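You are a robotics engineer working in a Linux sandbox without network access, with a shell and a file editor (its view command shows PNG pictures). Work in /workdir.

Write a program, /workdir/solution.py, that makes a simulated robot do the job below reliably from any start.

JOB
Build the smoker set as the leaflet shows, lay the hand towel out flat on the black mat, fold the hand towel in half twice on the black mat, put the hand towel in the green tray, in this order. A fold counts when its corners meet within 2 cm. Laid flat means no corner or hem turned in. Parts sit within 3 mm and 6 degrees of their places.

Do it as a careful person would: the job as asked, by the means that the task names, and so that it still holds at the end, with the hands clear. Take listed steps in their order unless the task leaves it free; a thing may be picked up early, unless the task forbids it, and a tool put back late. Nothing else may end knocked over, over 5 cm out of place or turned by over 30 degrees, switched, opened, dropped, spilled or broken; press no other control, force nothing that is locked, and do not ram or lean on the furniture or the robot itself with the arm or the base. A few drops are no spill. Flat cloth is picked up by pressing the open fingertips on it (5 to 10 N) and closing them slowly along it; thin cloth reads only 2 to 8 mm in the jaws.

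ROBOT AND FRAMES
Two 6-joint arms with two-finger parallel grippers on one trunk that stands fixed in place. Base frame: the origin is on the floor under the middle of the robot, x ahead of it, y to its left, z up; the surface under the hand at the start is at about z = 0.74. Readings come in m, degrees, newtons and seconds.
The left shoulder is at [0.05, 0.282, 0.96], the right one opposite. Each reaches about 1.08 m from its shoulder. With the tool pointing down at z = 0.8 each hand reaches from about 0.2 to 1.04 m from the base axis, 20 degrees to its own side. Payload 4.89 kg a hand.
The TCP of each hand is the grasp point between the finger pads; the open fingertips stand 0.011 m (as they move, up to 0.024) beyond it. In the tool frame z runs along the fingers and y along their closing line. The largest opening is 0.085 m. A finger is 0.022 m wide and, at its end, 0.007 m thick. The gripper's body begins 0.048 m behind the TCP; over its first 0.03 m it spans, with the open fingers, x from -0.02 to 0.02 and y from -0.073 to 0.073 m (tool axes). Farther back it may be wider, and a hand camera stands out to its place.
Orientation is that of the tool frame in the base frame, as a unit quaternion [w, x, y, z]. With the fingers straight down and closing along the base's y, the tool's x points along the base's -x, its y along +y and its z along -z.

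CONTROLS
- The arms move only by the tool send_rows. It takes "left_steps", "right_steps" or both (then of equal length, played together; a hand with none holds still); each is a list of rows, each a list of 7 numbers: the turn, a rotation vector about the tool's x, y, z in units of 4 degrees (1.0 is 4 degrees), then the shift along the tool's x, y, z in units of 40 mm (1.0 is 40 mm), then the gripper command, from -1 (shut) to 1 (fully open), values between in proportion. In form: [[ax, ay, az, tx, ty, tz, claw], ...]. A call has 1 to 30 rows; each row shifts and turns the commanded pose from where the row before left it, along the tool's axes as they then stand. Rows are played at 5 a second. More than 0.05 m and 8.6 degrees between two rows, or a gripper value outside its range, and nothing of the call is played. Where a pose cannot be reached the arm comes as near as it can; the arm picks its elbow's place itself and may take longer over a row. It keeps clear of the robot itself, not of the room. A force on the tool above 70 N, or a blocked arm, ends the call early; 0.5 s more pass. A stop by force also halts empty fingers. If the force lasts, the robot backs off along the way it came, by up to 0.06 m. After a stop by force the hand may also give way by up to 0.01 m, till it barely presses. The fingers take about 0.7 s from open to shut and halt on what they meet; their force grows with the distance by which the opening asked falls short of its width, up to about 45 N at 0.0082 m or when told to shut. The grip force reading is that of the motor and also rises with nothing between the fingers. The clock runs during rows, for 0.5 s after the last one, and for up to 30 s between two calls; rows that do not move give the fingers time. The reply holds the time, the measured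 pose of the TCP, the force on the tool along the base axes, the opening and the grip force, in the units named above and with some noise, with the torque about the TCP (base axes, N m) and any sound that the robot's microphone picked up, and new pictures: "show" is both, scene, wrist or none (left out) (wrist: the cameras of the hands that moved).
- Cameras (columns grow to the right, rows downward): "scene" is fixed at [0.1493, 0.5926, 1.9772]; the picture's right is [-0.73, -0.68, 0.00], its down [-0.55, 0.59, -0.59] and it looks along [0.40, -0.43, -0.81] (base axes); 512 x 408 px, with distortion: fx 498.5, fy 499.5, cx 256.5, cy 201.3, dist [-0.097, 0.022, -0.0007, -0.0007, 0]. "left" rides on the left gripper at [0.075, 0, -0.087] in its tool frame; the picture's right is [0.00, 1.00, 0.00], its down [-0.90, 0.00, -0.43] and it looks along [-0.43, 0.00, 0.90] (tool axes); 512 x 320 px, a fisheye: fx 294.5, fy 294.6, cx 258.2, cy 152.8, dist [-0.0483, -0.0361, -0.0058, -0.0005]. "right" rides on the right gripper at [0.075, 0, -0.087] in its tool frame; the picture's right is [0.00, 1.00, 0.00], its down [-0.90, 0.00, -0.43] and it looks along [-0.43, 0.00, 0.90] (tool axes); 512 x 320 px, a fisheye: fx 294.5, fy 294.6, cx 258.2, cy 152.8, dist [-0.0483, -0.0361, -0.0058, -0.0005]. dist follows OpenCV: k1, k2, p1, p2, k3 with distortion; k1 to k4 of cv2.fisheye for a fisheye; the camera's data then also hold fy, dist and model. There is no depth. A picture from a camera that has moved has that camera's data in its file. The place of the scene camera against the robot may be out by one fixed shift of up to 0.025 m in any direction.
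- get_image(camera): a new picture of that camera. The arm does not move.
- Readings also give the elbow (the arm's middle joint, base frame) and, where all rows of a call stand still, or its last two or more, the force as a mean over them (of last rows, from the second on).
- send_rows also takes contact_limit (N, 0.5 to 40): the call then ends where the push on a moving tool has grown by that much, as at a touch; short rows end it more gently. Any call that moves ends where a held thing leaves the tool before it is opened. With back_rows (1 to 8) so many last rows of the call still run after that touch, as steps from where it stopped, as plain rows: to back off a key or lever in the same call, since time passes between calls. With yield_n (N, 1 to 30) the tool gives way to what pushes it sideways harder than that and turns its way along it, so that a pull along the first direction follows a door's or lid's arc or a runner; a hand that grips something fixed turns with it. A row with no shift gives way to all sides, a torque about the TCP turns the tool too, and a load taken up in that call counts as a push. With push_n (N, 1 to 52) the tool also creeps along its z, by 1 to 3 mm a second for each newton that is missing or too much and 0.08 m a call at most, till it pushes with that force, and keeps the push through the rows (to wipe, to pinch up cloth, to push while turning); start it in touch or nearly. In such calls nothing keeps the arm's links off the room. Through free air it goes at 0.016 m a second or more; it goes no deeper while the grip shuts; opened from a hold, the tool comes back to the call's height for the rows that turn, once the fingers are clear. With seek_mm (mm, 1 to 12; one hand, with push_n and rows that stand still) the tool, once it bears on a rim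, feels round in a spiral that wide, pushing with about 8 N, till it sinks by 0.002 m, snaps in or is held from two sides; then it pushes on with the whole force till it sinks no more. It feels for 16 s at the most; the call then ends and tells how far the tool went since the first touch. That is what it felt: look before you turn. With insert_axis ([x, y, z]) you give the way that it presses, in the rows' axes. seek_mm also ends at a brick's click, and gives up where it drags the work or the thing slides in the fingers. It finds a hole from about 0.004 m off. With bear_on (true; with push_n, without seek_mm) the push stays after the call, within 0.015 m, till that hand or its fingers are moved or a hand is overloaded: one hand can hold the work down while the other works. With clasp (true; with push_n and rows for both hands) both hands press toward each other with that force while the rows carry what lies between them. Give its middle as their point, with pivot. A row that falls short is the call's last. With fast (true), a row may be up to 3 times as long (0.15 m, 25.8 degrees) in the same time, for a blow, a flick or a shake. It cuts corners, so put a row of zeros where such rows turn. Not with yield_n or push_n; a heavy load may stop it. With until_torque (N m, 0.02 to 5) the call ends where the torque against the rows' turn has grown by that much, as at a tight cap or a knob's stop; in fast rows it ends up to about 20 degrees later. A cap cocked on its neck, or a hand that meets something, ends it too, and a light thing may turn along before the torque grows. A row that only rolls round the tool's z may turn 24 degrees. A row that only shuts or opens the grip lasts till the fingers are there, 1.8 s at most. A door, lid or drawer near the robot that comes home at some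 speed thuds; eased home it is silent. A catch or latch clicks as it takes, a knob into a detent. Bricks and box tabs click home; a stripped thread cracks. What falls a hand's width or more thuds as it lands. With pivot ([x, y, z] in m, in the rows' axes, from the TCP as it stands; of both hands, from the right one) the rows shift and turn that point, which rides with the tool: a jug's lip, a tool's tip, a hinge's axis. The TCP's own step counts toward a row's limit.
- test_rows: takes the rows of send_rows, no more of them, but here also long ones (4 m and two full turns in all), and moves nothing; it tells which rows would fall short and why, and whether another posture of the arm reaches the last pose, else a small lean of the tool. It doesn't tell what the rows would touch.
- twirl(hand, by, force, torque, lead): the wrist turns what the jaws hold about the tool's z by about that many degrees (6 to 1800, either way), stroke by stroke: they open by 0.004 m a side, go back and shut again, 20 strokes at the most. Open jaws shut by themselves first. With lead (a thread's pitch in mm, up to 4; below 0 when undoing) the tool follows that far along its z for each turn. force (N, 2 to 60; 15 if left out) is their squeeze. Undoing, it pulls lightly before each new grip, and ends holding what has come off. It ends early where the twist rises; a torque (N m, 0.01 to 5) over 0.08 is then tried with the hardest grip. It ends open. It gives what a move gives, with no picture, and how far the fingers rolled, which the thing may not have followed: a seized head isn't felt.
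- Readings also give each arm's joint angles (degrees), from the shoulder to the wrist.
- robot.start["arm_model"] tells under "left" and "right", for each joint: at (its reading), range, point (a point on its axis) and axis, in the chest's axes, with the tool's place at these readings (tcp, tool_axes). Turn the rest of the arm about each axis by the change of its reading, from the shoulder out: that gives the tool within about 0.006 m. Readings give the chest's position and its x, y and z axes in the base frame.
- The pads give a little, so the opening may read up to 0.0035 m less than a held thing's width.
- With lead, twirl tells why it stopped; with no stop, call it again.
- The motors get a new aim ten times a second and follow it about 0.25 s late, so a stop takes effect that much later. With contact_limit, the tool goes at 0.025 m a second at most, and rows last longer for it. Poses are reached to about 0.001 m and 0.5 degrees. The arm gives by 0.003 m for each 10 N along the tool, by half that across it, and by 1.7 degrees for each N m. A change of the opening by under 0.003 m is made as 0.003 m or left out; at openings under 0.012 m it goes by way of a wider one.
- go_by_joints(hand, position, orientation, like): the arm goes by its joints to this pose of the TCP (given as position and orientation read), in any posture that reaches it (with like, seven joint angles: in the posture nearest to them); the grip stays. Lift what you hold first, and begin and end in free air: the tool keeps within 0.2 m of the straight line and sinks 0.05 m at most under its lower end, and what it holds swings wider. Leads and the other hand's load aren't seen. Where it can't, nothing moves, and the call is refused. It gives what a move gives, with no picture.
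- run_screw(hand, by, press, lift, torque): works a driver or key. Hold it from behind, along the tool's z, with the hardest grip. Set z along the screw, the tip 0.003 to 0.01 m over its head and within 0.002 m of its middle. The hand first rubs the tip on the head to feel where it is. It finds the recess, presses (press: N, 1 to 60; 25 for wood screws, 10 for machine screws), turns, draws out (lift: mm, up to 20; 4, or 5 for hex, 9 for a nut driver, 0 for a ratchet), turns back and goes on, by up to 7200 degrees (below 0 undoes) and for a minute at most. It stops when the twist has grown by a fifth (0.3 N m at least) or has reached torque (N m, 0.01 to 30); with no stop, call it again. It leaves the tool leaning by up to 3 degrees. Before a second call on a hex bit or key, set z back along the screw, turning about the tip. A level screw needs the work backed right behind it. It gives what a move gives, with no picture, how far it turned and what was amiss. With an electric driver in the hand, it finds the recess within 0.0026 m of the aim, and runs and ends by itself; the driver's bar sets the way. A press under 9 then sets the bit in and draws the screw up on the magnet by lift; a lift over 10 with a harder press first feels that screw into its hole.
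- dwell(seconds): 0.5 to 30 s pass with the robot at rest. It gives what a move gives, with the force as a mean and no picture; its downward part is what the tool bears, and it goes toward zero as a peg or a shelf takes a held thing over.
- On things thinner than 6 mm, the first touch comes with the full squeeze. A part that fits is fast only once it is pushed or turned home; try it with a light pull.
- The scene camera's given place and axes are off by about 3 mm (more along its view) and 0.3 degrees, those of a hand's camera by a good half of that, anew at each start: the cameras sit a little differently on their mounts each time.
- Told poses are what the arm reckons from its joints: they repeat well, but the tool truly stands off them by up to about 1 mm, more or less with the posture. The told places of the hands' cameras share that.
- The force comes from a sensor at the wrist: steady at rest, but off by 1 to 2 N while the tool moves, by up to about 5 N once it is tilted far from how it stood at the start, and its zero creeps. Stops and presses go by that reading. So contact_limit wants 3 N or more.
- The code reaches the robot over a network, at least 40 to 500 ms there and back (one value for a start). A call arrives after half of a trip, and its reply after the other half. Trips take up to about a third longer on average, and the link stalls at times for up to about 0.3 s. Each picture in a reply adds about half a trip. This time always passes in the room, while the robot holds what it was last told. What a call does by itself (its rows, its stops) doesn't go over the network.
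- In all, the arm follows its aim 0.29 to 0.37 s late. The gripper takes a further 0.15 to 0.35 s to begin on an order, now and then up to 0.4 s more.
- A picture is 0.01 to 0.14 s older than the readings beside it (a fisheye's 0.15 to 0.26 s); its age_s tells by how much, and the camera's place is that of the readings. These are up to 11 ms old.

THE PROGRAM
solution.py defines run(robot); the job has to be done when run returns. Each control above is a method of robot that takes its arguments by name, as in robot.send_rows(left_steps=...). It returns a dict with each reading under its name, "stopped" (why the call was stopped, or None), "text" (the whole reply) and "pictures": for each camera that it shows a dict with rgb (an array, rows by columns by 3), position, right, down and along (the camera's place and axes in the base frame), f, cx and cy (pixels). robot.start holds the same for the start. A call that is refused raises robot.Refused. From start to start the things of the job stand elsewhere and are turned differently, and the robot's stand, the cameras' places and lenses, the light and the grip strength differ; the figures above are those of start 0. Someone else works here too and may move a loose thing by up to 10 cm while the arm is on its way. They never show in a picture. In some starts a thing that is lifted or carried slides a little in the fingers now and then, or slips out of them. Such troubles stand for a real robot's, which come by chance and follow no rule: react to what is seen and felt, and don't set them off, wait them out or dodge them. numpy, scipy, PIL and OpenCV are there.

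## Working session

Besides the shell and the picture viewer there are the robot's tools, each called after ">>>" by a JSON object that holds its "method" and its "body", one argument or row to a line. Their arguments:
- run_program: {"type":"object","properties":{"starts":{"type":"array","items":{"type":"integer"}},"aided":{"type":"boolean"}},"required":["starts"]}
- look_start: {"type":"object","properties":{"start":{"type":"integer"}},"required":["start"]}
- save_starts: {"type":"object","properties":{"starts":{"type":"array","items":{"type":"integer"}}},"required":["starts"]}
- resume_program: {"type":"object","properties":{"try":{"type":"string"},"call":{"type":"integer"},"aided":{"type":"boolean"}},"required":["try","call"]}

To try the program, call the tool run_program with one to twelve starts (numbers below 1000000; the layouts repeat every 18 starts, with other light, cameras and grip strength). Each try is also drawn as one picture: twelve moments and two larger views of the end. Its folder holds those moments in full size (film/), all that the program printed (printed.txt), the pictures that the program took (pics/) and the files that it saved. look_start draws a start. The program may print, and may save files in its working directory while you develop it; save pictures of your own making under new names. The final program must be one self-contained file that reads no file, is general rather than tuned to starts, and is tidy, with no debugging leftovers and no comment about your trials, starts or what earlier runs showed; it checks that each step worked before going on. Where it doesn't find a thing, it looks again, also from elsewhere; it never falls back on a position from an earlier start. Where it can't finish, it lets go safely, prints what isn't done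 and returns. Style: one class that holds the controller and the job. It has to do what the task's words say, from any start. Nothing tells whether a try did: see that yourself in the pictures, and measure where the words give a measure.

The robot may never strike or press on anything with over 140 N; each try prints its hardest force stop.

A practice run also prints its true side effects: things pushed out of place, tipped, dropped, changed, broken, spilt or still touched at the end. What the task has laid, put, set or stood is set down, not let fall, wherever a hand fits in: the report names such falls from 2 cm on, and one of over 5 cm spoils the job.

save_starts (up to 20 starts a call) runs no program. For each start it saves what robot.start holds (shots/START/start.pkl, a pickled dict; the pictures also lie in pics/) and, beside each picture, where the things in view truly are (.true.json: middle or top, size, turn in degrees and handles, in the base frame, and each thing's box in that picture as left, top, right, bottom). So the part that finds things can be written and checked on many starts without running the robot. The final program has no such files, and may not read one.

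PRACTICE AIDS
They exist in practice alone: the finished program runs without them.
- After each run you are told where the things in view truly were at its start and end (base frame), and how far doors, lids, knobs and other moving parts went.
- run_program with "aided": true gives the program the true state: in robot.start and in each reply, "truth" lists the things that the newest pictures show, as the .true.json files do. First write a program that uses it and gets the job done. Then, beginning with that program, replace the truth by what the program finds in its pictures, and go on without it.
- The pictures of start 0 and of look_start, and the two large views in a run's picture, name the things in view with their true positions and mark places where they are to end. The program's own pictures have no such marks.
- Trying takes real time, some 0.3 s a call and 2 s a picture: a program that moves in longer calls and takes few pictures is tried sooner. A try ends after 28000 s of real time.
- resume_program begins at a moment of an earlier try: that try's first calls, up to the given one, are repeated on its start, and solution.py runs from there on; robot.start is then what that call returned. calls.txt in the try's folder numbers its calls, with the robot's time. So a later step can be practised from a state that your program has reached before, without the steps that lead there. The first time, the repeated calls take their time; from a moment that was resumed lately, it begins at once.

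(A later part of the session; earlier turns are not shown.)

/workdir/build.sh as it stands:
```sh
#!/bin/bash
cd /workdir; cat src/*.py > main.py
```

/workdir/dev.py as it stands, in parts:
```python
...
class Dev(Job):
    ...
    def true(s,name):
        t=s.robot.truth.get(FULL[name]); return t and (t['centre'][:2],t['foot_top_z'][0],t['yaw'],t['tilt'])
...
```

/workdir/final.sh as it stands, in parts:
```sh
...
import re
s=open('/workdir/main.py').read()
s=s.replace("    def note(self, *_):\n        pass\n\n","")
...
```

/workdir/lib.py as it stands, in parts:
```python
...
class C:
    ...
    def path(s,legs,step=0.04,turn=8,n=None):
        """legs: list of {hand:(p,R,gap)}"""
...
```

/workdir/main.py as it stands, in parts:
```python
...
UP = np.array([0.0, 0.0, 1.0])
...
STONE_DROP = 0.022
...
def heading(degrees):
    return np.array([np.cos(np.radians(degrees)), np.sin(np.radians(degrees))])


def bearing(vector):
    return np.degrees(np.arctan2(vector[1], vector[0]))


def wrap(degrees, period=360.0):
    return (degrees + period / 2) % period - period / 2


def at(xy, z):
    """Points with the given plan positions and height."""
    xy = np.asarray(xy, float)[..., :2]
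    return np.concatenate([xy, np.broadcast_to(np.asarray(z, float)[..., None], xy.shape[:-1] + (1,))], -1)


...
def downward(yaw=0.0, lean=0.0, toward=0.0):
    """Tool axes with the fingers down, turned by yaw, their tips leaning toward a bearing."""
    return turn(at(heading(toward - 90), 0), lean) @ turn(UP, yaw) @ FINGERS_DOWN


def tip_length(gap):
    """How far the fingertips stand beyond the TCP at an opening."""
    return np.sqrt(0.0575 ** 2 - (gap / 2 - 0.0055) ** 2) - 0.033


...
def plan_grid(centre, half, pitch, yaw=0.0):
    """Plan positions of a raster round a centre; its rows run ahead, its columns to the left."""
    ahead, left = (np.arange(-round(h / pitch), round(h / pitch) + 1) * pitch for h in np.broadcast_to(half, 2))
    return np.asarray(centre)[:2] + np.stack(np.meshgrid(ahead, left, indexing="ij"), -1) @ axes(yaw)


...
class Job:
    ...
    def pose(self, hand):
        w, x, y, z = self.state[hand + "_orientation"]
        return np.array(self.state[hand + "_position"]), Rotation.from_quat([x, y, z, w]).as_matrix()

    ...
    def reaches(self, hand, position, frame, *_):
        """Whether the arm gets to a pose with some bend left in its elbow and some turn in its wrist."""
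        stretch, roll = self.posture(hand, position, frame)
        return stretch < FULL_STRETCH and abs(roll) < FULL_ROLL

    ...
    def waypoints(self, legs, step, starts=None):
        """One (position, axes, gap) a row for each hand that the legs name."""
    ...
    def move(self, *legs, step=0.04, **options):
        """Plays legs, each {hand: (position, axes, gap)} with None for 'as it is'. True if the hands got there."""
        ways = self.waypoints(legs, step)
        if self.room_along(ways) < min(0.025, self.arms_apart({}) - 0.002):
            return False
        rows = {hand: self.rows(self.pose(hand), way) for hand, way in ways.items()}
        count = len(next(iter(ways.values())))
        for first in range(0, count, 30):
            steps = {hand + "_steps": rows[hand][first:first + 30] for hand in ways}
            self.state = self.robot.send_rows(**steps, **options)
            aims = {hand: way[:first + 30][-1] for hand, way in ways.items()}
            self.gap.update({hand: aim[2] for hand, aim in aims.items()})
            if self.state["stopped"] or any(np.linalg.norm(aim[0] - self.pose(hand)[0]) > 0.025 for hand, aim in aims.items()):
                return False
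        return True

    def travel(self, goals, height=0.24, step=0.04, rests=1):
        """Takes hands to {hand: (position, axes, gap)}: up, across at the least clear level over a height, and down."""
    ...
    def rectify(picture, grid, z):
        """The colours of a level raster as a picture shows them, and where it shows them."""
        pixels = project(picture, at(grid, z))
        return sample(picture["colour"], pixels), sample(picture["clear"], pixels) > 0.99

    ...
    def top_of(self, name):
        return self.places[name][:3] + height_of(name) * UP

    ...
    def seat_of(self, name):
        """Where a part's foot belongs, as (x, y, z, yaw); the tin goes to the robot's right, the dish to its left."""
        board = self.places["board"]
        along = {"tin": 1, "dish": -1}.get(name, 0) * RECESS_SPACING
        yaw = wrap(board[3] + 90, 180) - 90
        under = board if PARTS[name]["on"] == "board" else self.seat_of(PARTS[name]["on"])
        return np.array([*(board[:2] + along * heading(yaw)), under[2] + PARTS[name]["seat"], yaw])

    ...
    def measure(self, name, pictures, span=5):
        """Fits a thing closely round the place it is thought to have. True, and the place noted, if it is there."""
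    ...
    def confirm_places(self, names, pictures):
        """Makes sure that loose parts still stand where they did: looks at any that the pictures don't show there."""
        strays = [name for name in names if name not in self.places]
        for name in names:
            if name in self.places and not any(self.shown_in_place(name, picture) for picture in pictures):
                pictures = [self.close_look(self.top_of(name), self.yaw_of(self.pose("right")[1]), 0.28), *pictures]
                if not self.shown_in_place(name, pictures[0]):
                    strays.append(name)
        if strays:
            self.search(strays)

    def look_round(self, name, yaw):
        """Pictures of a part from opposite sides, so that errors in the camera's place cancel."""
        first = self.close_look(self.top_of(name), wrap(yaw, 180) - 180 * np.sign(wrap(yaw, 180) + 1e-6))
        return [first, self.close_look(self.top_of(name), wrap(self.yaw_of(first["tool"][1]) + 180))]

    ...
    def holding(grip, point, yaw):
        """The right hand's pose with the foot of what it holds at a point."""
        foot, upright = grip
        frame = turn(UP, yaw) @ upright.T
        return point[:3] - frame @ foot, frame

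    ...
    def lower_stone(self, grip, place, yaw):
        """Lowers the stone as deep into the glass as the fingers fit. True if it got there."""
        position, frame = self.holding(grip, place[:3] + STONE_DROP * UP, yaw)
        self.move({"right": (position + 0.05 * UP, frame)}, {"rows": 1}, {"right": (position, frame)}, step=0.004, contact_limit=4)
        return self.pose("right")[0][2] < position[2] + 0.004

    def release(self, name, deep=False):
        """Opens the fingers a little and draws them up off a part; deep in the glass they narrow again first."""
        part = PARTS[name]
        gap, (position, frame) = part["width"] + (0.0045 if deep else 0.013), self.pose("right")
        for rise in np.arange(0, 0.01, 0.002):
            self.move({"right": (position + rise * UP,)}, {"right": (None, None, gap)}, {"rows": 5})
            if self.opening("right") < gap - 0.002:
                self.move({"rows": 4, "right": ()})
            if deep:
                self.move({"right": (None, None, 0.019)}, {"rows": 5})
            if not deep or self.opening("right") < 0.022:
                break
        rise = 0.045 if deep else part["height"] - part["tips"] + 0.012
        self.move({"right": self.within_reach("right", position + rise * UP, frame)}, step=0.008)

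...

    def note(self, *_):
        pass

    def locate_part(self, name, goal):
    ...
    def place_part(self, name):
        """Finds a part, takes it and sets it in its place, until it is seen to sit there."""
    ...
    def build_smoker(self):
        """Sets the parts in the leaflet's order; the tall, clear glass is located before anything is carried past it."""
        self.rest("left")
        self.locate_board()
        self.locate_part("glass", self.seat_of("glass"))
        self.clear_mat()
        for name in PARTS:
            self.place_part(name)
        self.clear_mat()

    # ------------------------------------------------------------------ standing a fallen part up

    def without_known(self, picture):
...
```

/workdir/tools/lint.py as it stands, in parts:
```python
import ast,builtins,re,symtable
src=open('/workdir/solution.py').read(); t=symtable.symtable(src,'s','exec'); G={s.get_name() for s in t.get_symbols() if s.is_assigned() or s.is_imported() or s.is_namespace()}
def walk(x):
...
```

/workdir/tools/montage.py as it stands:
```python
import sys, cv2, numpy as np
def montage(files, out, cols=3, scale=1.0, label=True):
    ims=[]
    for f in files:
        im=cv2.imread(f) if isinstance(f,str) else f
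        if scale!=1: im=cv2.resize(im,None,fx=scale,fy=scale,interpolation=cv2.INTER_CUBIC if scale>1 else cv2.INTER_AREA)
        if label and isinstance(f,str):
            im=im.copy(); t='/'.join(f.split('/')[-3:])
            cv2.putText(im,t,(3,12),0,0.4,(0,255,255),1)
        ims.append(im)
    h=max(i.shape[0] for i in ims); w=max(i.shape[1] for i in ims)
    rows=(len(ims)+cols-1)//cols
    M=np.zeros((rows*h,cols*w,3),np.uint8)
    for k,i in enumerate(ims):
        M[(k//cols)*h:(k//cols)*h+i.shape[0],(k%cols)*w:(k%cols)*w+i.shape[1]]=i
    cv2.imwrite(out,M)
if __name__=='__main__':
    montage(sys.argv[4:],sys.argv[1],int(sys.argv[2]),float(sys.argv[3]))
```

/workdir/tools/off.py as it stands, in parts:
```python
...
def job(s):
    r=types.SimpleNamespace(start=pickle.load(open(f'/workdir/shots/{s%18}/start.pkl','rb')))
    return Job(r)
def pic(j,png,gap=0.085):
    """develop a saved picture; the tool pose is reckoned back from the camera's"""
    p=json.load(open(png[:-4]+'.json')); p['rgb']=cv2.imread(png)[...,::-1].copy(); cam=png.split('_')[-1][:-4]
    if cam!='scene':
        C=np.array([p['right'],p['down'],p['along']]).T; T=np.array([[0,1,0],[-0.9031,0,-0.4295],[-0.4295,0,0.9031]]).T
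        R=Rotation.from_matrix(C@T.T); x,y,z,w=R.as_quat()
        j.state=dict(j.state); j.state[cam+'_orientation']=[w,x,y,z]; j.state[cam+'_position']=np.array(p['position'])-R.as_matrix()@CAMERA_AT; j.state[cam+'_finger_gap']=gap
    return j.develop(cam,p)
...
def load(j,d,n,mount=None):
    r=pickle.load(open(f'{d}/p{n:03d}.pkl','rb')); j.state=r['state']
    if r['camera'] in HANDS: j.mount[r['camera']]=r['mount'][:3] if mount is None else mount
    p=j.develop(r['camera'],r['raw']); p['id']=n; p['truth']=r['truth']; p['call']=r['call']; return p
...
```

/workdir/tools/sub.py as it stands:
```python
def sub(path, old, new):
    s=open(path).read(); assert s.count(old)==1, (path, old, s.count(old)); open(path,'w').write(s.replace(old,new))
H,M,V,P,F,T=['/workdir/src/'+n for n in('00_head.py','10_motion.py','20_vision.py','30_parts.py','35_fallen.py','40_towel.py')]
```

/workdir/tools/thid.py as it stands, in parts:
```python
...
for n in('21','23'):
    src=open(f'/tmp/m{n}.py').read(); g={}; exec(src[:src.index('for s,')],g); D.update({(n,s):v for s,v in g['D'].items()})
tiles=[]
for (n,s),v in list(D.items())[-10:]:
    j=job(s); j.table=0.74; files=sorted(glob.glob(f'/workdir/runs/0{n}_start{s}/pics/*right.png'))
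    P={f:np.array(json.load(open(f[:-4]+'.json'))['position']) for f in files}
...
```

View /workdir/view/a.png

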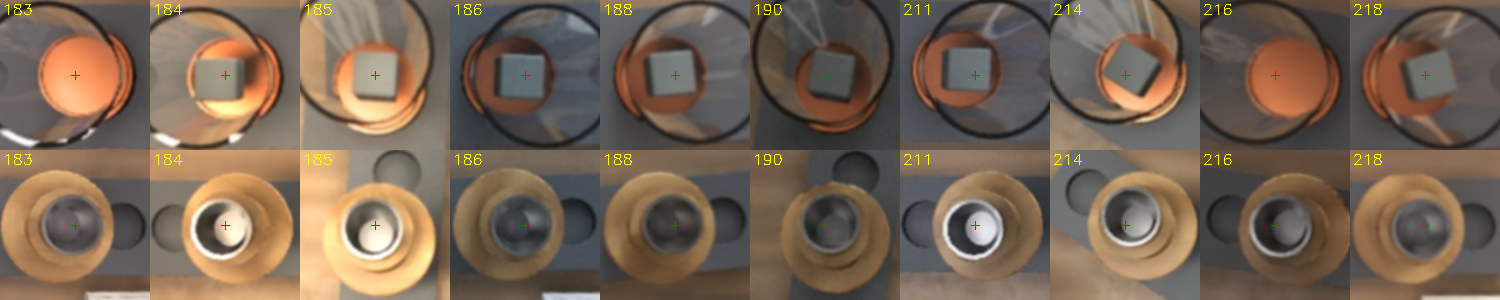

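```bash
cd /workdir/tools && cat > thid2.py <<'E'
from off import *
D={}
for n in('20','21','23'):
    src=open(f'/tmp/m{n}.py').read(); g={}; exec(src[:src.index('for s,')],g); D.update({(n,s):v for s,v in g['D'].items()})
TR={178:((.77,.005,57),(.769,.005,57)),36:((.845,-.319,-100),(.845,-.319,-10)),192:((.884,-.352,-159),(.885,-.351,-69)),193:((.815,-.29,-90),(.815,-.291,-85)),195:((.795,-.292,-92),(.795,-.292,-94)),199:((.715,-.29,-90),(.716,-.289,178)),201:((.715,-.24,-90),(.715,-.241,90)),202:((.786,-.154,-90),(.784,-.154,90)),205:((.712,-.285,-90),(.713,-.285,92)),207:((.815,-.29,-90),(.815,-.289,2)),209:((.798,-.357,-91),(.797,-.357,5))}
D.update({('22',s):v for s,v in TR.items()})
tiles=[]
for (n,s),v in D.items():
    j=job(s); j.table=0.74; files=sorted(glob.glob(f'/workdir/runs/0{n}_start{s}/pics/*right.png'))
    P={f:np.array(json.load(open(f[:-4]+'.json'))['position']) for f in files}
    def reset():
        j.places={'board':np.array([*v[0][:2],0.74,v[0][2]])}; j.seated=[]
        for k in ('coaster','glass','stone'): j.places[k]=j.seat_of(k)
    reset(); top=j.top_of('glass')
    fs=[f for f in files if abs(np.linalg.norm(P[f][:2]-top[:2])-0.0483)<0.06 and abs(np.linalg.norm(P[f]-top)-0.17)<0.0028]
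    good=[]
    for f in fs:
        p=pic(j,f); reset(); c=j.rectify(p,plan_grid(top[:2],0.004,0.001),0.786)[0].mean((0,1))
        if c[0]<1.25*c[2] and j.measure('stone',[p],6): good.append(p)
    ps=good[:2]; reset(); seat=j.seat_of('stone')
    if len(ps)<2: print(n,s,'pics',len(ps)); continue
    j.measure('stone',ps,6); j.measure('stone',ps,3); j.measure('glass',ps,4)
    e=j.places['stone']-seat; g=j.places['stone']-j.places['glass']
    print(n,s,'vs board',np.round(e[:2]*1e3,1),'%.1f'%(np.linalg.norm(e[:2])*1e3),'vs glass',np.round(g[:2]*1e3,1),'%.1f'%(np.linalg.norm(g[:2])*1e3),'yaw %.1f'%wrap(e[3],90), *(['TRUE',np.round((np.array(v[1][:2])-v[0][:2])*1e3),wrap(v[1][2]-v[0][2],90)] if n=='22' else []))
E
python3 thid2.py
```

```text
20 156 vs board [-0.2  1.9] 1.9 vs glass [0.4 0.4] 0.6 yaw 0.8
20 157 vs board [-0.2 -1.4] 1.4 vs glass [-0.2 -1.4] 1.4 yaw -2.6
20 158 vs board [-0.6  0.5] 0.8 vs glass [-0.7 -0.9] 1.2 yaw -2.4
20 160 vs board [0.7 2.1] 2.2 vs glass [0.5 0.4] 0.6 yaw 0.4
20 162 vs board [1.4 0.9] 1.6 vs glass [ 0.  -0.4] 0.4 yaw 1.3
20 163 vs board [0. 0.] 0.0 vs glass [0. 0.] 0.0 yaw 0.0
20 166 vs board [-1.8 -0.3] 1.8 vs glass [-3.4  0.1] 3.4 yaw 0.0
20 167 vs board [ 0.1 -1.4] 1.4 vs glass [-1.5  0.1] 1.5 yaw -0.2
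20 169 vs board [-1.2  0.3] 1.2 vs glass [-0.4  0.2] 0.5 yaw -0.2
20 170 vs board [ 0.2 -0.4] 0.5 vs glass [-0.8  0.1] 0.8 yaw 4.3
20 171 vs board [2.9 2.6] 3.9 vs glass [2.9 2.6] 3.9 yaw 2.2
20 173 vs board [-0.1  1.6] 1.6 vs glass [-0.1  1.6] 1.6 yaw 0.8
21 175 vs board [-1.2  1.2] 1.7 vs glass [-1.3 -0.1] 1.4 yaw 0.2
21 177 vs board [ 1.7 -1.1] 2.0 vs glass [-0.1  0. ] 0.1 yaw -0.4
21 179 vs board [0.9 1.2] 1.5 vs glass [ 0.8 -0.3] 0.8 yaw 0.9
21 180 vs board [ 1.1 -0.9] 1.4 vs glass [0.4 0. ] 0.4 yaw 0.2
21 182 vs board [ 0.  -1.7] 1.7 vs glass [-0.6  0.1] 0.6 yaw -2.1
21 183 vs board [ 2.5 -0.9] 2.7 vs glass [ 2.1 -0.7] 2.2 yaw 0.6
21 184 vs board [ 2.2 -5.6] 6.0 vs glass [ 1.  -4.2] 4.3 yaw -0.9
21 185 vs board [-1.5 -0.2] 1.5 vs glass [-0.2  2. ] 2.0 yaw 1.9
21 186 vs board [-0.2  1. ] 1.1 vs glass [0.1 0.4] 0.4 yaw -4.5
21 188 vs board [-0.4 -1.1] 1.2 vs glass [-1.4 -0.3] 1.4 yaw -0.2
21 190 vs board [-2.9  1.8] 3.4 vs glass [-2.1 -0.1] 2.1 yaw -3.0
23 211 vs board [-1.5 -1.9] 2.5 vs glass [0.6 0.1] 0.6 yaw -1.5
23 214 vs board [-1.5  0.7] 1.7 vs glass [-1.  0.] 1.0 yaw 1.1
23 216 vs board [0.9 1.6] 1.9 vs glass [ 0.3 -0.3] 0.4 yaw -1.5
23 218 vs board [-1.4  4.7] 4.9 vs glass [-1.4  5.3] 5.4 yaw 13.3
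22 178 vs board [0. 0.] 0.0 vs glass [0. 0.] 0.0 yaw 0.0 TRUE [-1.  0.] 0.0
22 36 vs board [0.4 1.2] 1.3 vs glass [-0.5 -0.1] 0.5 yaw -0.2 TRUE [0. 0.] 0.0
22 192 vs board [0.1 1. ] 1.0 vs glass [0.8 0.4] 0.9 yaw 0.4 TRUE [1. 1.] 0.0
22 193 vs board [-0.4 -1.7] 1.7 vs glass [-0.1 -0.1] 0.1 yaw 4.7 TRUE [ 0. -1.] 5.0
22 195 vs board [0.1 1.2] 1.2 vs glass [-0.1  0.1] 0.2 yaw -1.9 TRUE [0. 0.] -2.0
22 199 vs board [-0.9  1.9] 2.1 vs glass [-1.   0.2] 1.0 yaw -1.7 TRUE [1. 1.] -2.0
22 201 vs board [-0.7 -1.6] 1.8 vs glass [ 0.1 -0.3] 0.3 yaw 0.4 TRUE [ 0. -1.] 0.0
22 202 vs board [-0.5 -0.4] 0.7 vs glass [-1.8  0. ] 1.8 yaw 0.0 TRUE [-2.  0.] 0.0
22 205 vs board [ 0.1 -0.1] 0.2 vs glass [0.8 0.3] 0.9 yaw 1.5 TRUE [1. 0.] 2.0
22 207 vs board [-0.2  2.3] 2.3 vs glass [0.2 0.4] 0.4 yaw 2.1 TRUE [0. 1.] 2.0
22 209 vs board [ 1.5 -1. ] 1.8 vs glass [-0.4  0.1] 0.5 yaw 4.9 TRUE [-1.  0.] 6.0
```

```bash
cd /workdir; grep -n "^def tip_length" -A32 src/00_head.py; grep -n "^PROFILES" -A12 src/00_head.py; grep -n "STONE" src/00_head.py
```

```text
124:def tip_length(gap):
125-    """How far the fingertips stand beyond the TCP at an opening."""
126-    return np.sqrt(0.0575 ** 2 - (gap / 2 - 0.0055) ** 2) - 0.033
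127-
128-
129-def project(picture, points):
130-    offset = np.asarray(points, float) - picture["position"]
131-    x, y, z = (offset @ np.asarray(picture[name]) for name in ("right", "down", "along"))
132-    k = picture["dist"]
133-    radius = np.hypot(x, y) + 1e-12
134-    angle = np.minimum(np.arctan2(radius, z), 1.25)
135-    if picture["model"] == "fisheye":
136-        a2 = angle ** 2
137-        scale = angle * (1 + a2 * (k[0] + a2 * (k[1] + a2 * (k[2] + a2 * k[3])))) / radius
138-    else:
139-        slope = np.tan(np.minimum(angle, 0.95))
140-        scale = slope * (1 + slope ** 2 * (k[0] + slope ** 2 * (k[1] + slope ** 2 * k[4]))) / radius
141-    return np.stack([picture["f"] * x * scale + picture["cx"], picture["fy"] * y * scale + picture["cy"]], -1)
142-
143-
144-def sample(image, pixels):
145-    """Image values at pixel positions of any shape; zero outside the image."""
146-    flat = np.asarray(pixels, np.float32).reshape(-1, 2)
147-    count = len(flat)
148-    table = np.zeros((-(-count // 1024) * 1024, 2), np.float32)
149-    table[:count] = flat
150-    values = cv2.remap(image, table.reshape(-1, 1024, 2), None, cv2.INTER_LINEAR)
151-    return values.reshape((-1,) + image.shape[2:])[:count].reshape(pixels.shape[:-1] + image.shape[2:])
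152-
153-
154-def plan_grid(centre, half, pitch, yaw=0.0):
155-    """Plan positions of a raster round a centre; its rows run ahead, its columns to the left."""
156-    ahead, left = (np.arange(-round(h / pitch), round(h / pitch) + 1) * pitch for h in np.broadcast_to(half, 2))
73:PROFILES = {
74-    "coaster": ((0.0293, 0), (0.0293, 0.016)),
75-    "glass": ((0.0245, 0), (0.0313, 0.08)),
76-    "top": ((0.0275, 0), (0.0275, 0.008), (0.0365, 0.008), (0.0365, 0.018), (0.0223, 0.018), (0.0223, 0.038)),
77-    "basket": ((0.0115, 0), (0.0115, 0.0112), (0.0157, 0.0112), (0.0157, 0.023)),
78-    "lid": ((0.0225, 0), (0.0225, 0.02), (0.009, 0.02), (0.009, 0.034)),
79-    "tin": ((0.0205, 0), (0.0213, 0.047)),
80-    "dish": ((0.0206, 0), (0.025, 0.028)),
81-}
82-RESTING_TILTS = {"coaster": (90, 180), "glass": (85, 180), "top": (42, 90, 125, 180), "basket": (46, 69, 90, 180),
83-                 "lid": (90, 134, 180), "tin": (89, 180), "dish": (81, 155, 180)}
84-LEANING_TILTS = (16, 34)
85-SEARCH_ORDER = ("board", "glass", "top", "dish", "coaster", "tin", "basket", "lid", "stone")
40:STONE = 0.024
41:STONE_DROP = 0.022
59:    "stone": dict(radius=0.017, height=STONE, width=STONE, tips=0.0185, on="glass", seat=0.012, period=90),
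200:        top, foot = (rectangle_edges((STONE - 0.0005,) * 2, z, 9, 0.75) for z in (STONE - 0.0005, 0.0005))
```

```bash
cd /workdir; grep -n "^def hand_points" -A22 src/00_head.py; grep -n "def hand_clearance" -A22 src/*.py | cut -d- -f3- | head -30; grep -n "def climb" -A16 src/20_vision.py; head -c 1500 runs/023_start218/calls.txt | tail -c 900 | tr '\n' ';'; python3 - <<'E'
import cv2,numpy as np,glob
a=cv2.imread('/workdir/runs/023_start218/pics/114_right.png'); 
fs=sorted(glob.glob('/workdir/runs/023_start218/pics/*right.png')); i=fs.index('/workdir/runs/023_start218/pics/114_right.png')
cv2.imwrite('/workdir/view/a.png',cv2.resize(np.hstack([cv2.imread(fs[i-1]),a]),None,fx=1.5,fy=1.5))
E
```

```text
243:def hand_points(gap):
244-    """Points on the outside of a hand and its camera, in the tool frame."""
245-    knuckles = list(itertools.product((-0.02, 0.02), (-0.073, -0.035, 0, 0.035, 0.073), (-0.05, -0.08)))
246-    body = [circle_edges(radius, z, count=24)[:, 0] for radius, z in ((0.054, -0.08), (0.054, -0.14), (0.054, -0.2), (0.06, -0.26))]
247-    camera = CAMERA_AT + list(itertools.product((-0.022, 0.022), (-0.022, 0, 0.022), (-0.022, 0.022)))
248-    return np.concatenate([finger_points(gap), knuckles, *body, camera])
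249-
250-
251-class Job:
252-    """Controls the two arms and does the whole job."""
253-
254-    def __init__(self, robot):
255-        self.robot = robot
256-        self.state = robot.start
257-        self.gap = {hand: OPEN for hand in HANDS}
258-        self.mount = {hand: np.zeros(3) for hand in HANDS}
259-        self.wood_tint = {}
260-        self.table = TABLE
261-        self.mat = self.mat_yaw = None
262-        self.table_near = self.table_left = None
263-        self.places = {}
264-        self.seated = []
265-        self.load = np.zeros((0, 3))
src/20_vision.py:288:    def hand_clearance(self, position, frame, gap, skip=()):
        return self.clearance(position + np.concatenate([hand_points(gap), self.load]) @ frame.T, skip)

    def wrist_clearance(self, hand, position, frame):
        """How far forearm and wrist, which come low when the hand leans, keep off the table and all things."""
        balls = self.arm_balls(hand, position, frame)[18:45]
        return min(balls[:, 2].min() - self.table - 0.01, self.clearance(balls[:, :3])) - balls[:, 3].max()

    def survey(self):
        """Finds the mat, the table's edges, the standing cards, the tray, the board and the parts."""
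        pictures = [self.develop(camera, raw) for camera, raw in self.state["pictures"].items()]
        mat = self.find_mat(pictures)
        for shift in (0.0, 0.25, -0.25):
            if mat is None:
                targets = {hand: at([0.68, shift + 0.25 * SIDE[hand]], self.table) for hand in HANDS}
                pictures += self.look({hand: self.view_pose(hand, targets[hand], 0.5) for hand in HANDS})
                mat = self.find_mat(pictures)
        if mat is None:
            raise RuntimeError("the black mat was not found")
        self.mat, self.mat_yaw = mat[:2], mat[3]
        pictures = [picture for picture in pictures if picture["camera"] in HANDS]
        stops = (((-0.1, 0.14), (-0.09, -0.27)), ((-0.06, 0.36), (-0.09, -0.5)),
                 ((0.15, 0.34), (0.11, -0.5)), ((0.12, 0.14), (0.11, -0.27)))
129:    def climb(score, start, steps, rounds, span=3):
130-        """Maximises a score on ever finer rasters round a start. Returns the place and its score."""
131-        best = np.array(start, float)
132-        offsets = np.array(list(itertools.product(*[range(-span, span + 1) if s else [0] for s in steps])))
133-        for count in range(rounds):
134-            tried = best + offsets * np.asarray(steps) / 2 ** count
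135-            values = score(tried)
136-            best = tried[np.argmax(values)]
137-        return best, values.max()
138-
139-    def on_mat(self, ahead, left):
140-        return self.mat + np.array([ahead, left]) @ axes(self.mat_yaw)
141-
142-    def in_mat_frame(self, points):
143-        return (np.asarray(points)[..., :2] - self.mat) @ axes(self.mat_yaw).T
144-
145-    def find_mat(self, pictures):
s;32 70.5 s get_image;33 73.1 s send_rows;34 73.2 s get_image;35 79.5 s send_rows;36 79.6 s get_image;37 81.0 s send_rows;38 84.0 s send_rows;39 88.9 s send_rows;40 88.9 s get_image;41 90.4 s send_rows;42 92.8 s send_rows;43 95.6 s send_rows;44 97.0 s send_rows;45 101.2 s send_rows;46 101.2 s get_image;47 107.5 s send_rows;48 107.5 s get_image;49 111.0 s send_rows;50 111.1 s get_image;51 117.3 s send_rows;52 117.4 s get_image;53 119.9 s send_rows;54 119.9 s get_image;55 123.6 s send_rows;56 123.7 s get_image;57 126.8 s send_rows;58 126.9 s get_image;59 129.2 s send_rows;60 131.5 s send_rows;61 135.9 s send_rows;62 136.0 s get_image;63 138.3 s send_rows;64 141.2 s send_rows;65 143.8 s send_rows;66 145.5 s send_rows;67 149.5 s send_rows;68 149.6 s get_image;69 155.9 s send_rows;70 155.9 s get_image;71 159.9 s send_rows;72 160.0 s get_image;73 166.2 s send_rows;74 166.3 s get_image;75 169.7
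```

View /workdir/view/a.png

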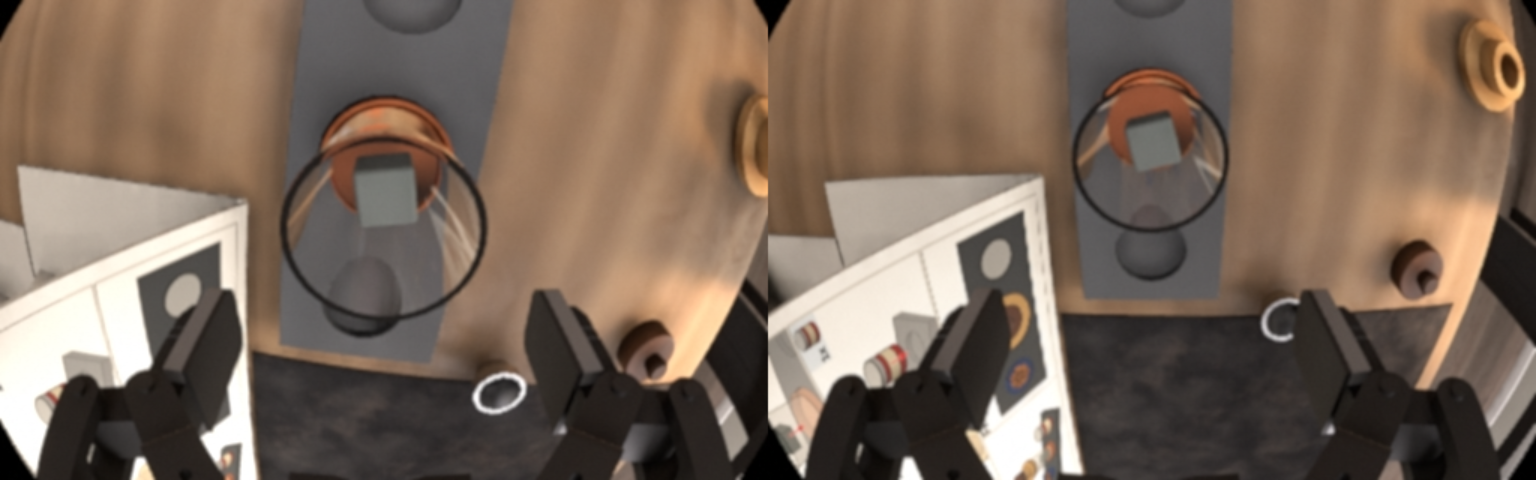

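```bash
cd /workdir; grep -n "^def finger_points" -A14 src/00_head.py; sed -n 84,106p runs/023_start218/calls.txt | tr '\n' ';'; ls runs/023_start218/pics | grep png | sed -n 36,48p | tr '\n' ' '; python3 - <<'E'
import cv2,numpy as np,glob
fs=sorted(glob.glob('/workdir/runs/023_start218/pics/*right.png')); i=fs.index('/workdir/runs/023_start218/pics/114_right.png')
gs=sorted(glob.glob('/workdir/runs/021_start184/pics/*right.png')); k=gs.index('/workdir/runs/021_start184/pics/173_right.png')
r=lambda l:np.hstack([cv2.putText(cv2.imread(f)[:,96:416].copy(),f[-13:-10],(3,18),0,.6,(0,255,255),2) for f in l])
cv2.imwrite('/workdir/view/a.png',np.vstack([r(fs[i-5:i]),r(gs[k-4:k+1])]))
E
```

```text
234:def finger_points(gap):
235-    """Points on the outside of the fingers, in the tool frame."""
236-    tip = tip_length(gap)
237-    levels = [(tip, 0.011, gap / 2), (tip, 0.011, gap / 2 + 0.007), (tip - 0.015, 0.011, gap / 2 + 0.009),
238-              (tip - 0.03, 0.012, gap / 2 + 0.018), (tip - 0.045, 0.016, gap / 2 + 0.031),
239-              (-0.05, 0.02, gap / 2 + 0.032)]
240-    return np.array([(sx * x, sy * y, z) for z, x, y in levels for sx in (-1, 0, 1) for sy in (-1, 1)])
241-
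242-
243-def hand_points(gap):
244-    """Points on the outside of a hand and its camera, in the tool frame."""
245-    knuckles = list(itertools.product((-0.02, 0.02), (-0.073, -0.035, 0, 0.035, 0.073), (-0.05, -0.08)))
246-    body = [circle_edges(radius, z, count=24)[:, 0] for radius, z in ((0.054, -0.08), (0.054, -0.14), (0.054, -0.2), (0.06, -0.26))]
247-    camera = CAMERA_AT + list(itertools.product((-0.022, 0.022), (-0.022, 0, 0.022), (-0.022, 0.022)))
248-    return np.concatenate([finger_points(gap), knuckles, *body, camera])
84 191.7 s send_rows;85 191.7 s get_image;86 196.0 s send_rows;87 196.0 s get_image;88 200.1 s send_rows;89 200.1 s get_image;90 202.5 s send_rows;91 202.5 s get_image;92 208.8 s send_rows;93 208.8 s get_image;94 212.6 s send_rows;95 212.6 s get_image;96 218.9 s send_rows;97 218.9 s get_image;98 222.0 s send_rows;99 222.1 s get_image;100 224.6 s send_rows;101 224.6 s get_image;102 227.6 s send_rows;103 227.6 s get_image;104 229.5 s send_rows;105 231.8 s send_rows;106 238.3 s send_rows;097_right.png 099_right.png 107_right.png 110_right.png 112_right.png 114_right.png 117_right.png 119_right.png 121_right.png 124_right.png 126_right.png 128_right.png 133_right.png 
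```

View /workdir/view/a.png

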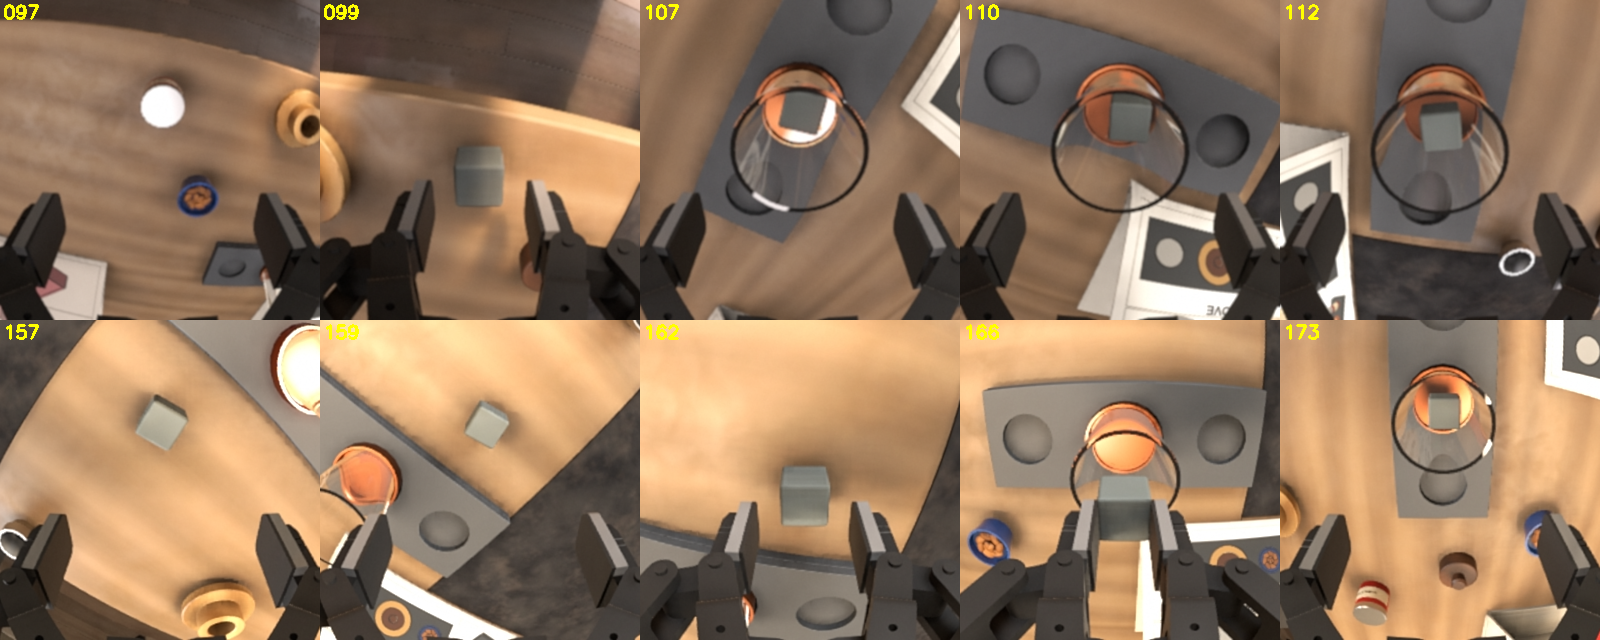

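```bash
cd /workdir/tools && cat > /tmp/e24.py <<'E'
import sys; sys.path.insert(0,'/workdir/tools')
from sub import *
sub(P,'''    def release(self, name, deep=False):
''','''    def stone_error(self):
        """The shift and the turn that would bring the stone to its place in the glass."""
        error = self.seat_of("stone") - self.places["stone"]
        return error[:2], wrap(error[3], 90)

    def slide_stone(self):
        """Presses the shut fingertips on the stone in the glass and slides it to its place. False if they don't reach it."""
        shift, spin = self.stone_error()
        level = self.top_of("stone")[2] + tip_length(0)
        start, end = (at(self.places["glass"][:2] + part * shift, level) for part in (-0.5, 0.5))
        yaw = wrap(bearing(shift), 180)
        frame, turned = downward(yaw), downward(yaw + spin)
        above = start + 0.055 * UP
        if not self.reaches("right", above, frame) or not self.travel({"right": (above, frame, 0.0)}, 0.17, rests=4):
            return False
        self.move({"right": (start + 0.006 * UP,)}, {"rows": 1}, {"right": (start - 0.004 * UP,), "step": 0.001},
                  step=0.005, contact_limit=3)
        short = self.pose("right")[0][2] - level
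        self.note("TOUCH", short * 1000, self.state["right_wrist_force"])
        if short < 0.002:
            self.move({"right": (), "rows": 3}, {"right": (end + short * UP, turned), "rows": 6}, {"rows": 3}, push_n=4)
            self.note("SLID", (self.pose("right")[0] - end) * 1000, self.state["right_wrist_force"])
        self.move({"right": (self.pose("right")[0] + 0.055 * UP,)}, step=0.008)
        return short < 0.002

    def centre_stone(self):
        """Slides the stone, which has to be let go above the glass's floor, until it is seen in its place."""
        for attempt in range(4):
            shift, spin = self.stone_error()
            self.note("STONE", shift * 1000, spin)
            if np.linalg.norm(shift) < 0.0026 and abs(spin) < 5.5:
                return True
            if attempt == 3 or not self.slide_stone():
                break
            pictures = self.look_round("glass", self.places["board"][3])
            if not (self.measure("stone", pictures, 6) and self.measure("glass", pictures, 3)):
                break
        return False

    def release(self, name, deep=False):
''')
E
python3 /tmp/e24.py && cd /workdir && ./build.sh >/dev/null 2>&1; python3 - <<'E'
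s=open('/workdir/main.py').read()
s=s.replace('''    def note(self, *_):
        pass
''','''    def note(self, *a):
        if a[0] in ("TOUCH", "SLID", "STONE"):
            t = {x["name"]: x for x in self.state.get("truth", [])}
            b, g, k = (t.get(n) for n in ("slate serving board", "small whisky glass", "grey chilling stone"))
            extra = ""
            if a[0] == "STONE" and b and g and k:
                extra = "true stone %s glass %s yaw %d" % (np.round((np.array(k["centre"]) - b["centre"]) * 1000)[:2], np.round((np.array(g["centre"]) - b["centre"]) * 1000), wrap(k["yaw"] - b["yaw"], 90))
            print(a[0], *[np.round(x, 1) for x in a[1:]], extra)
''')
s=s.replace('''        position, frame = self.holding(grip, place[:3] + STONE_DROP * UP, yaw)
''','''        position, frame = self.holding(grip, place[:3] + STONE_DROP * UP, yaw)
        if "truth" in self.robot.start:
            position, frame = self.holding(grip, place[:3] + at(0.004 * heading(1e5 * place[0]), STONE_DROP + 0.009), yaw + 10)
''')
s=s.replace('''            self.place_part(name)
''','''            self.place_part(name)
            if name == "stone" and "truth" in self.robot.start:
                print(self.centre_stone())
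                raise RuntimeError("this practice try ends after the stone")
''')
s=s.replace('''        strays = [name for name in names if name not in self.places]
''','''        if "truth" in self.robot.start:
            return
        strays = [name for name in names if name not in self.places]
''')
s=s.replace('''        ways = self.waypoints(legs, step)
        if self.room_along''','''        if "truth" in self.robot.start and self.state["time"] > 300 and not getattr(self, "late", 0):
            self.late = 1
            raise RuntimeError("practice time cap")
        ways = self.waypoints(legs, step)
        if self.room_along''')
open('/workdir/solution.py','w').write(s)
import ast; ast.parse(s)
E
python3 - <<'E'
import json; print(type(json.load(open('/workdir/shots/16/pics/000_scene.true.json'))))
E
grep -n "truth" dev.py | head -5; grep -n "def snap" -A6 solution.py; grep -n "^def downward" -A5 solution.py;  grep -n "^def wrap" -A4 solution.py
```

```text
<class 'dict'>
9:        s.r=robot; s.start=robot.start; s.Refused=robot.Refused; s.truth={}; s.n=0; s.t=0; s.note(robot.start)
11:        for t in r.get('truth') or []: s.truth[t['name']]=t
20:                extra={a:b for a,b in r.items() if not a.startswith(('left_','right_','chest','left joints','right joints')) and a not in('text','pictures','truth','time','stopped')}
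26:        super().__init__(Spy(robot)); s.npic=0; s.aided='truth' in robot.start; s.stage=None; s.v={}; s.rng=np.random.default_rng(int(np.asarray(robot.start['pictures']['scene']['rgb']).sum()))
29:        keep={k:raw[k] for k in raw}; st={k:v for k,v in s.state.items() if k not in('pictures','text','arm_model','truth')}
455:    def snap(self, camera):
456-        return self.develop(camera, self.robot.get_image(camera=camera)["pictures"][camera])
457-
458-    def view_pose(self, hand, target, distance, yaw=0.0, slant=16.5, tilt=0.0):
459-        """A pose from which the hand's camera sees a point, its sight slanted that far from the fingers' way."""
460-        sight = turn([0, 1, 0], -slant) @ UP
461-        outward = at(heading(bearing(target - self.shoulder(hand)) - 90), 0)
119:def downward(yaw=0.0, lean=0.0, toward=0.0):
120-    """Tool axes with the fingers down, turned by yaw, their tips leaning toward a bearing."""
121-    return turn(at(heading(toward - 90), 0), lean) @ turn(UP, yaw) @ FINGERS_DOWN
122-
123-
124-def tip_length(gap):
100:def wrap(degrees, period=360.0):
101-    return (degrees + period / 2) % period - period / 2
102-
103-
104-def at(xy, z):
```

```bash
cd /workdir; ls; grep -n -i "truth\|practice" solution.py | head -20; grep -n "def stone_error" -A90 solution.py | head -150
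```

```text
__pycache__
build.sh
dev.py
final.sh
lib.py
main.py
pics
runs
shots
solution.py
solution_017.py
solution_020.py
solution_021.py
solution_023.py
src
src_v1
src_v10
src_v11
src_v12
src_v2
src_v3
src_v4
src_v5
src_v6
src_v7
src_v8
src_v9
start0
tools
view
377:        if "truth" in self.robot.start and self.state["time"] > 300 and not getattr(self, "late", 0):
379:            raise RuntimeError("practice time cap")
871:        if "truth" in self.robot.start:
1063:        if "truth" in self.robot.start:
1162:            t = {x["name"]: x for x in self.state.get("truth", [])}
1283:            if name == "stone" and "truth" in self.robot.start:
1285:                raise RuntimeError("this practice try ends after the stone")
1068:    def stone_error(self):
1069-        """The shift and the turn that would bring the stone to its place in the glass."""
1070-        error = self.seat_of("stone") - self.places["stone"]
1071-        return error[:2], wrap(error[3], 90)
1072-
1073-    def slide_stone(self):
1074-        """Presses the shut fingertips on the stone in the glass and slides it to its place. False if they don't reach it."""
1075-        shift, spin = self.stone_error()
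1076-        level = self.top_of("stone")[2] + tip_length(0)
1077-        start, end = (at(self.places["glass"][:2] + part * shift, level) for part in (-0.5, 0.5))
1078-        yaw = wrap(bearing(shift), 180)
1079-        frame, turned = downward(yaw), downward(yaw + spin)
1080-        above = start + 0.055 * UP
1081-        if not self.reaches("right", above, frame) or not self.travel({"right": (above, frame, 0.0)}, 0.17, rests=4):
1082-            return False
1083-        self.move({"right": (start + 0.006 * UP,)}, {"rows": 1}, {"right": (start - 0.004 * UP,), "step": 0.001},
1084-                  step=0.005, contact_limit=3)
1085-        short = self.pose("right")[0][2] - level
1086-        self.note("TOUCH", short * 1000, self.state["right_wrist_force"])
1087-        if short < 0.002:
1088-            self.move({"right": (), "rows": 3}, {"right": (end + short * UP, turned), "rows": 6}, {"rows": 3}, push_n=4)
1089-            self.note("SLID", (self.pose("right")[0] - end) * 1000, self.state["right_wrist_force"])
1090-        self.move({"right": (self.pose("right")[0] + 0.055 * UP,)}, step=0.008)
1091-        return short < 0.002
1092-
1093-    def centre_stone(self):
1094-        """Slides the stone, which has to be let go above the glass's floor, until it is seen in its place."""
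1095-        for attempt in range(4):
1096-            shift, spin = self.stone_error()
1097-            self.note("STONE", shift * 1000, spin)
1098-            if np.linalg.norm(shift) < 0.0026 and abs(spin) < 5.5:
1099-                return True
1100-            if attempt == 3 or not self.slide_stone():
1101-                break
1102-            pictures = self.look_round("glass", self.places["board"][3])
1103-            if not (self.measure("stone", pictures, 6) and self.measure("glass", pictures, 3)):
1104-                break
1105-        return False
1106-
1107-    def release(self, name, deep=False):
1108-        """Opens the fingers a little and draws them up off a part; deep in the glass they narrow again first."""
1109-        part = PARTS[name]
1110-        gap, (position, frame) = part["width"] + (0.0045 if deep else 0.013), self.pose("right")
1111-        for rise in np.arange(0, 0.01, 0.002):
1112-            self.move({"right": (position + rise * UP,)}, {"right": (None, None, gap)}, {"rows": 5})
1113-            if self.opening("right") < gap - 0.002:
1114-                self.move({"rows": 4, "right": ()})
1115-            if deep:
1116-                self.move({"right": (None, None, 0.019)}, {"rows": 5})
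1117-            if not deep or self.opening("right") < 0.022:
1118-                break
1119-        rise = 0.045 if deep else part["height"] - part["tips"] + 0.012
1120-        self.move({"right": self.within_reach("right", position + rise * UP, frame)}, step=0.008)
1121-
1122-    def set_down(self, name, grip, place, yaw):
1123-        """Stands a held part at a free place and lets it go."""
1124-        if self.holds(name) and self.carry(name, grip, place, yaw):
1125-            self.lower(name, grip, place, yaw, 0.0)
1126-        if self.holds(name):
1127-            self.places[name] = place
1128-        self.release(name)
1129-
1130-    def set_in(self, name, grip, yaw):
1131-        """Sets a held part in its seat or, failing that, down on the mat. True if it went to its seat."""
1132-        seat = self.seat_of(name)
1133-        rim = self.top_of("basket" if name == "lid" else PARTS[name]["on"])[2] - seat[2]
1134-        arrived = self.carry(name, grip, seat, yaw)
1135-        board = self.places["board"]
1136-        if arrived and self.measure("board", [self.snap("right")], 3):
1137-            moved = self.places["board"] - board
1138-            if np.linalg.norm(moved[:2]) < 0.0025 and abs(moved[3]) < 1.5:
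1139-                self.places["board"] = board
1140-                if self.lower_stone(grip, seat, yaw) if name == "stone" else self.lower(name, grip, seat, yaw, rim):
1141-                    self.places[name] = seat
1142-                    self.release(name, name == "stone")
1143-                    return True
1144-        self.set_down(name, grip, self.open_place(name), yaw)
1145-        return False
1146-
1147-    def sits_right(self, name, tolerance):
1148-        """Looks at a part in its seat from two sides. True if it is there and in the middle of its seat."""
1149-        pictures = self.look_round("glass" if name == "stone" else name, self.places["board"][3])
1150-        in_recess = PARTS[name]["on"] == "board"
1151-        if in_recess:
1152-            self.measure("board", pictures, 2)
1153-        if not self.measure(name, pictures, 6) or in_recess and not self.stands_level(name, pictures):
1154-            del self.places[name]
1155-            return False
1156-        error = self.places[name] - self.seat_of(name)
1157-        self.note("SITS", name, error[:3] * 1000, wrap(error[3], PARTS[name].get("period", 1)))
1158-        return name == "stone" or self.stands_level(name, pictures) and np.linalg.norm(error[:2]) < tolerance
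```

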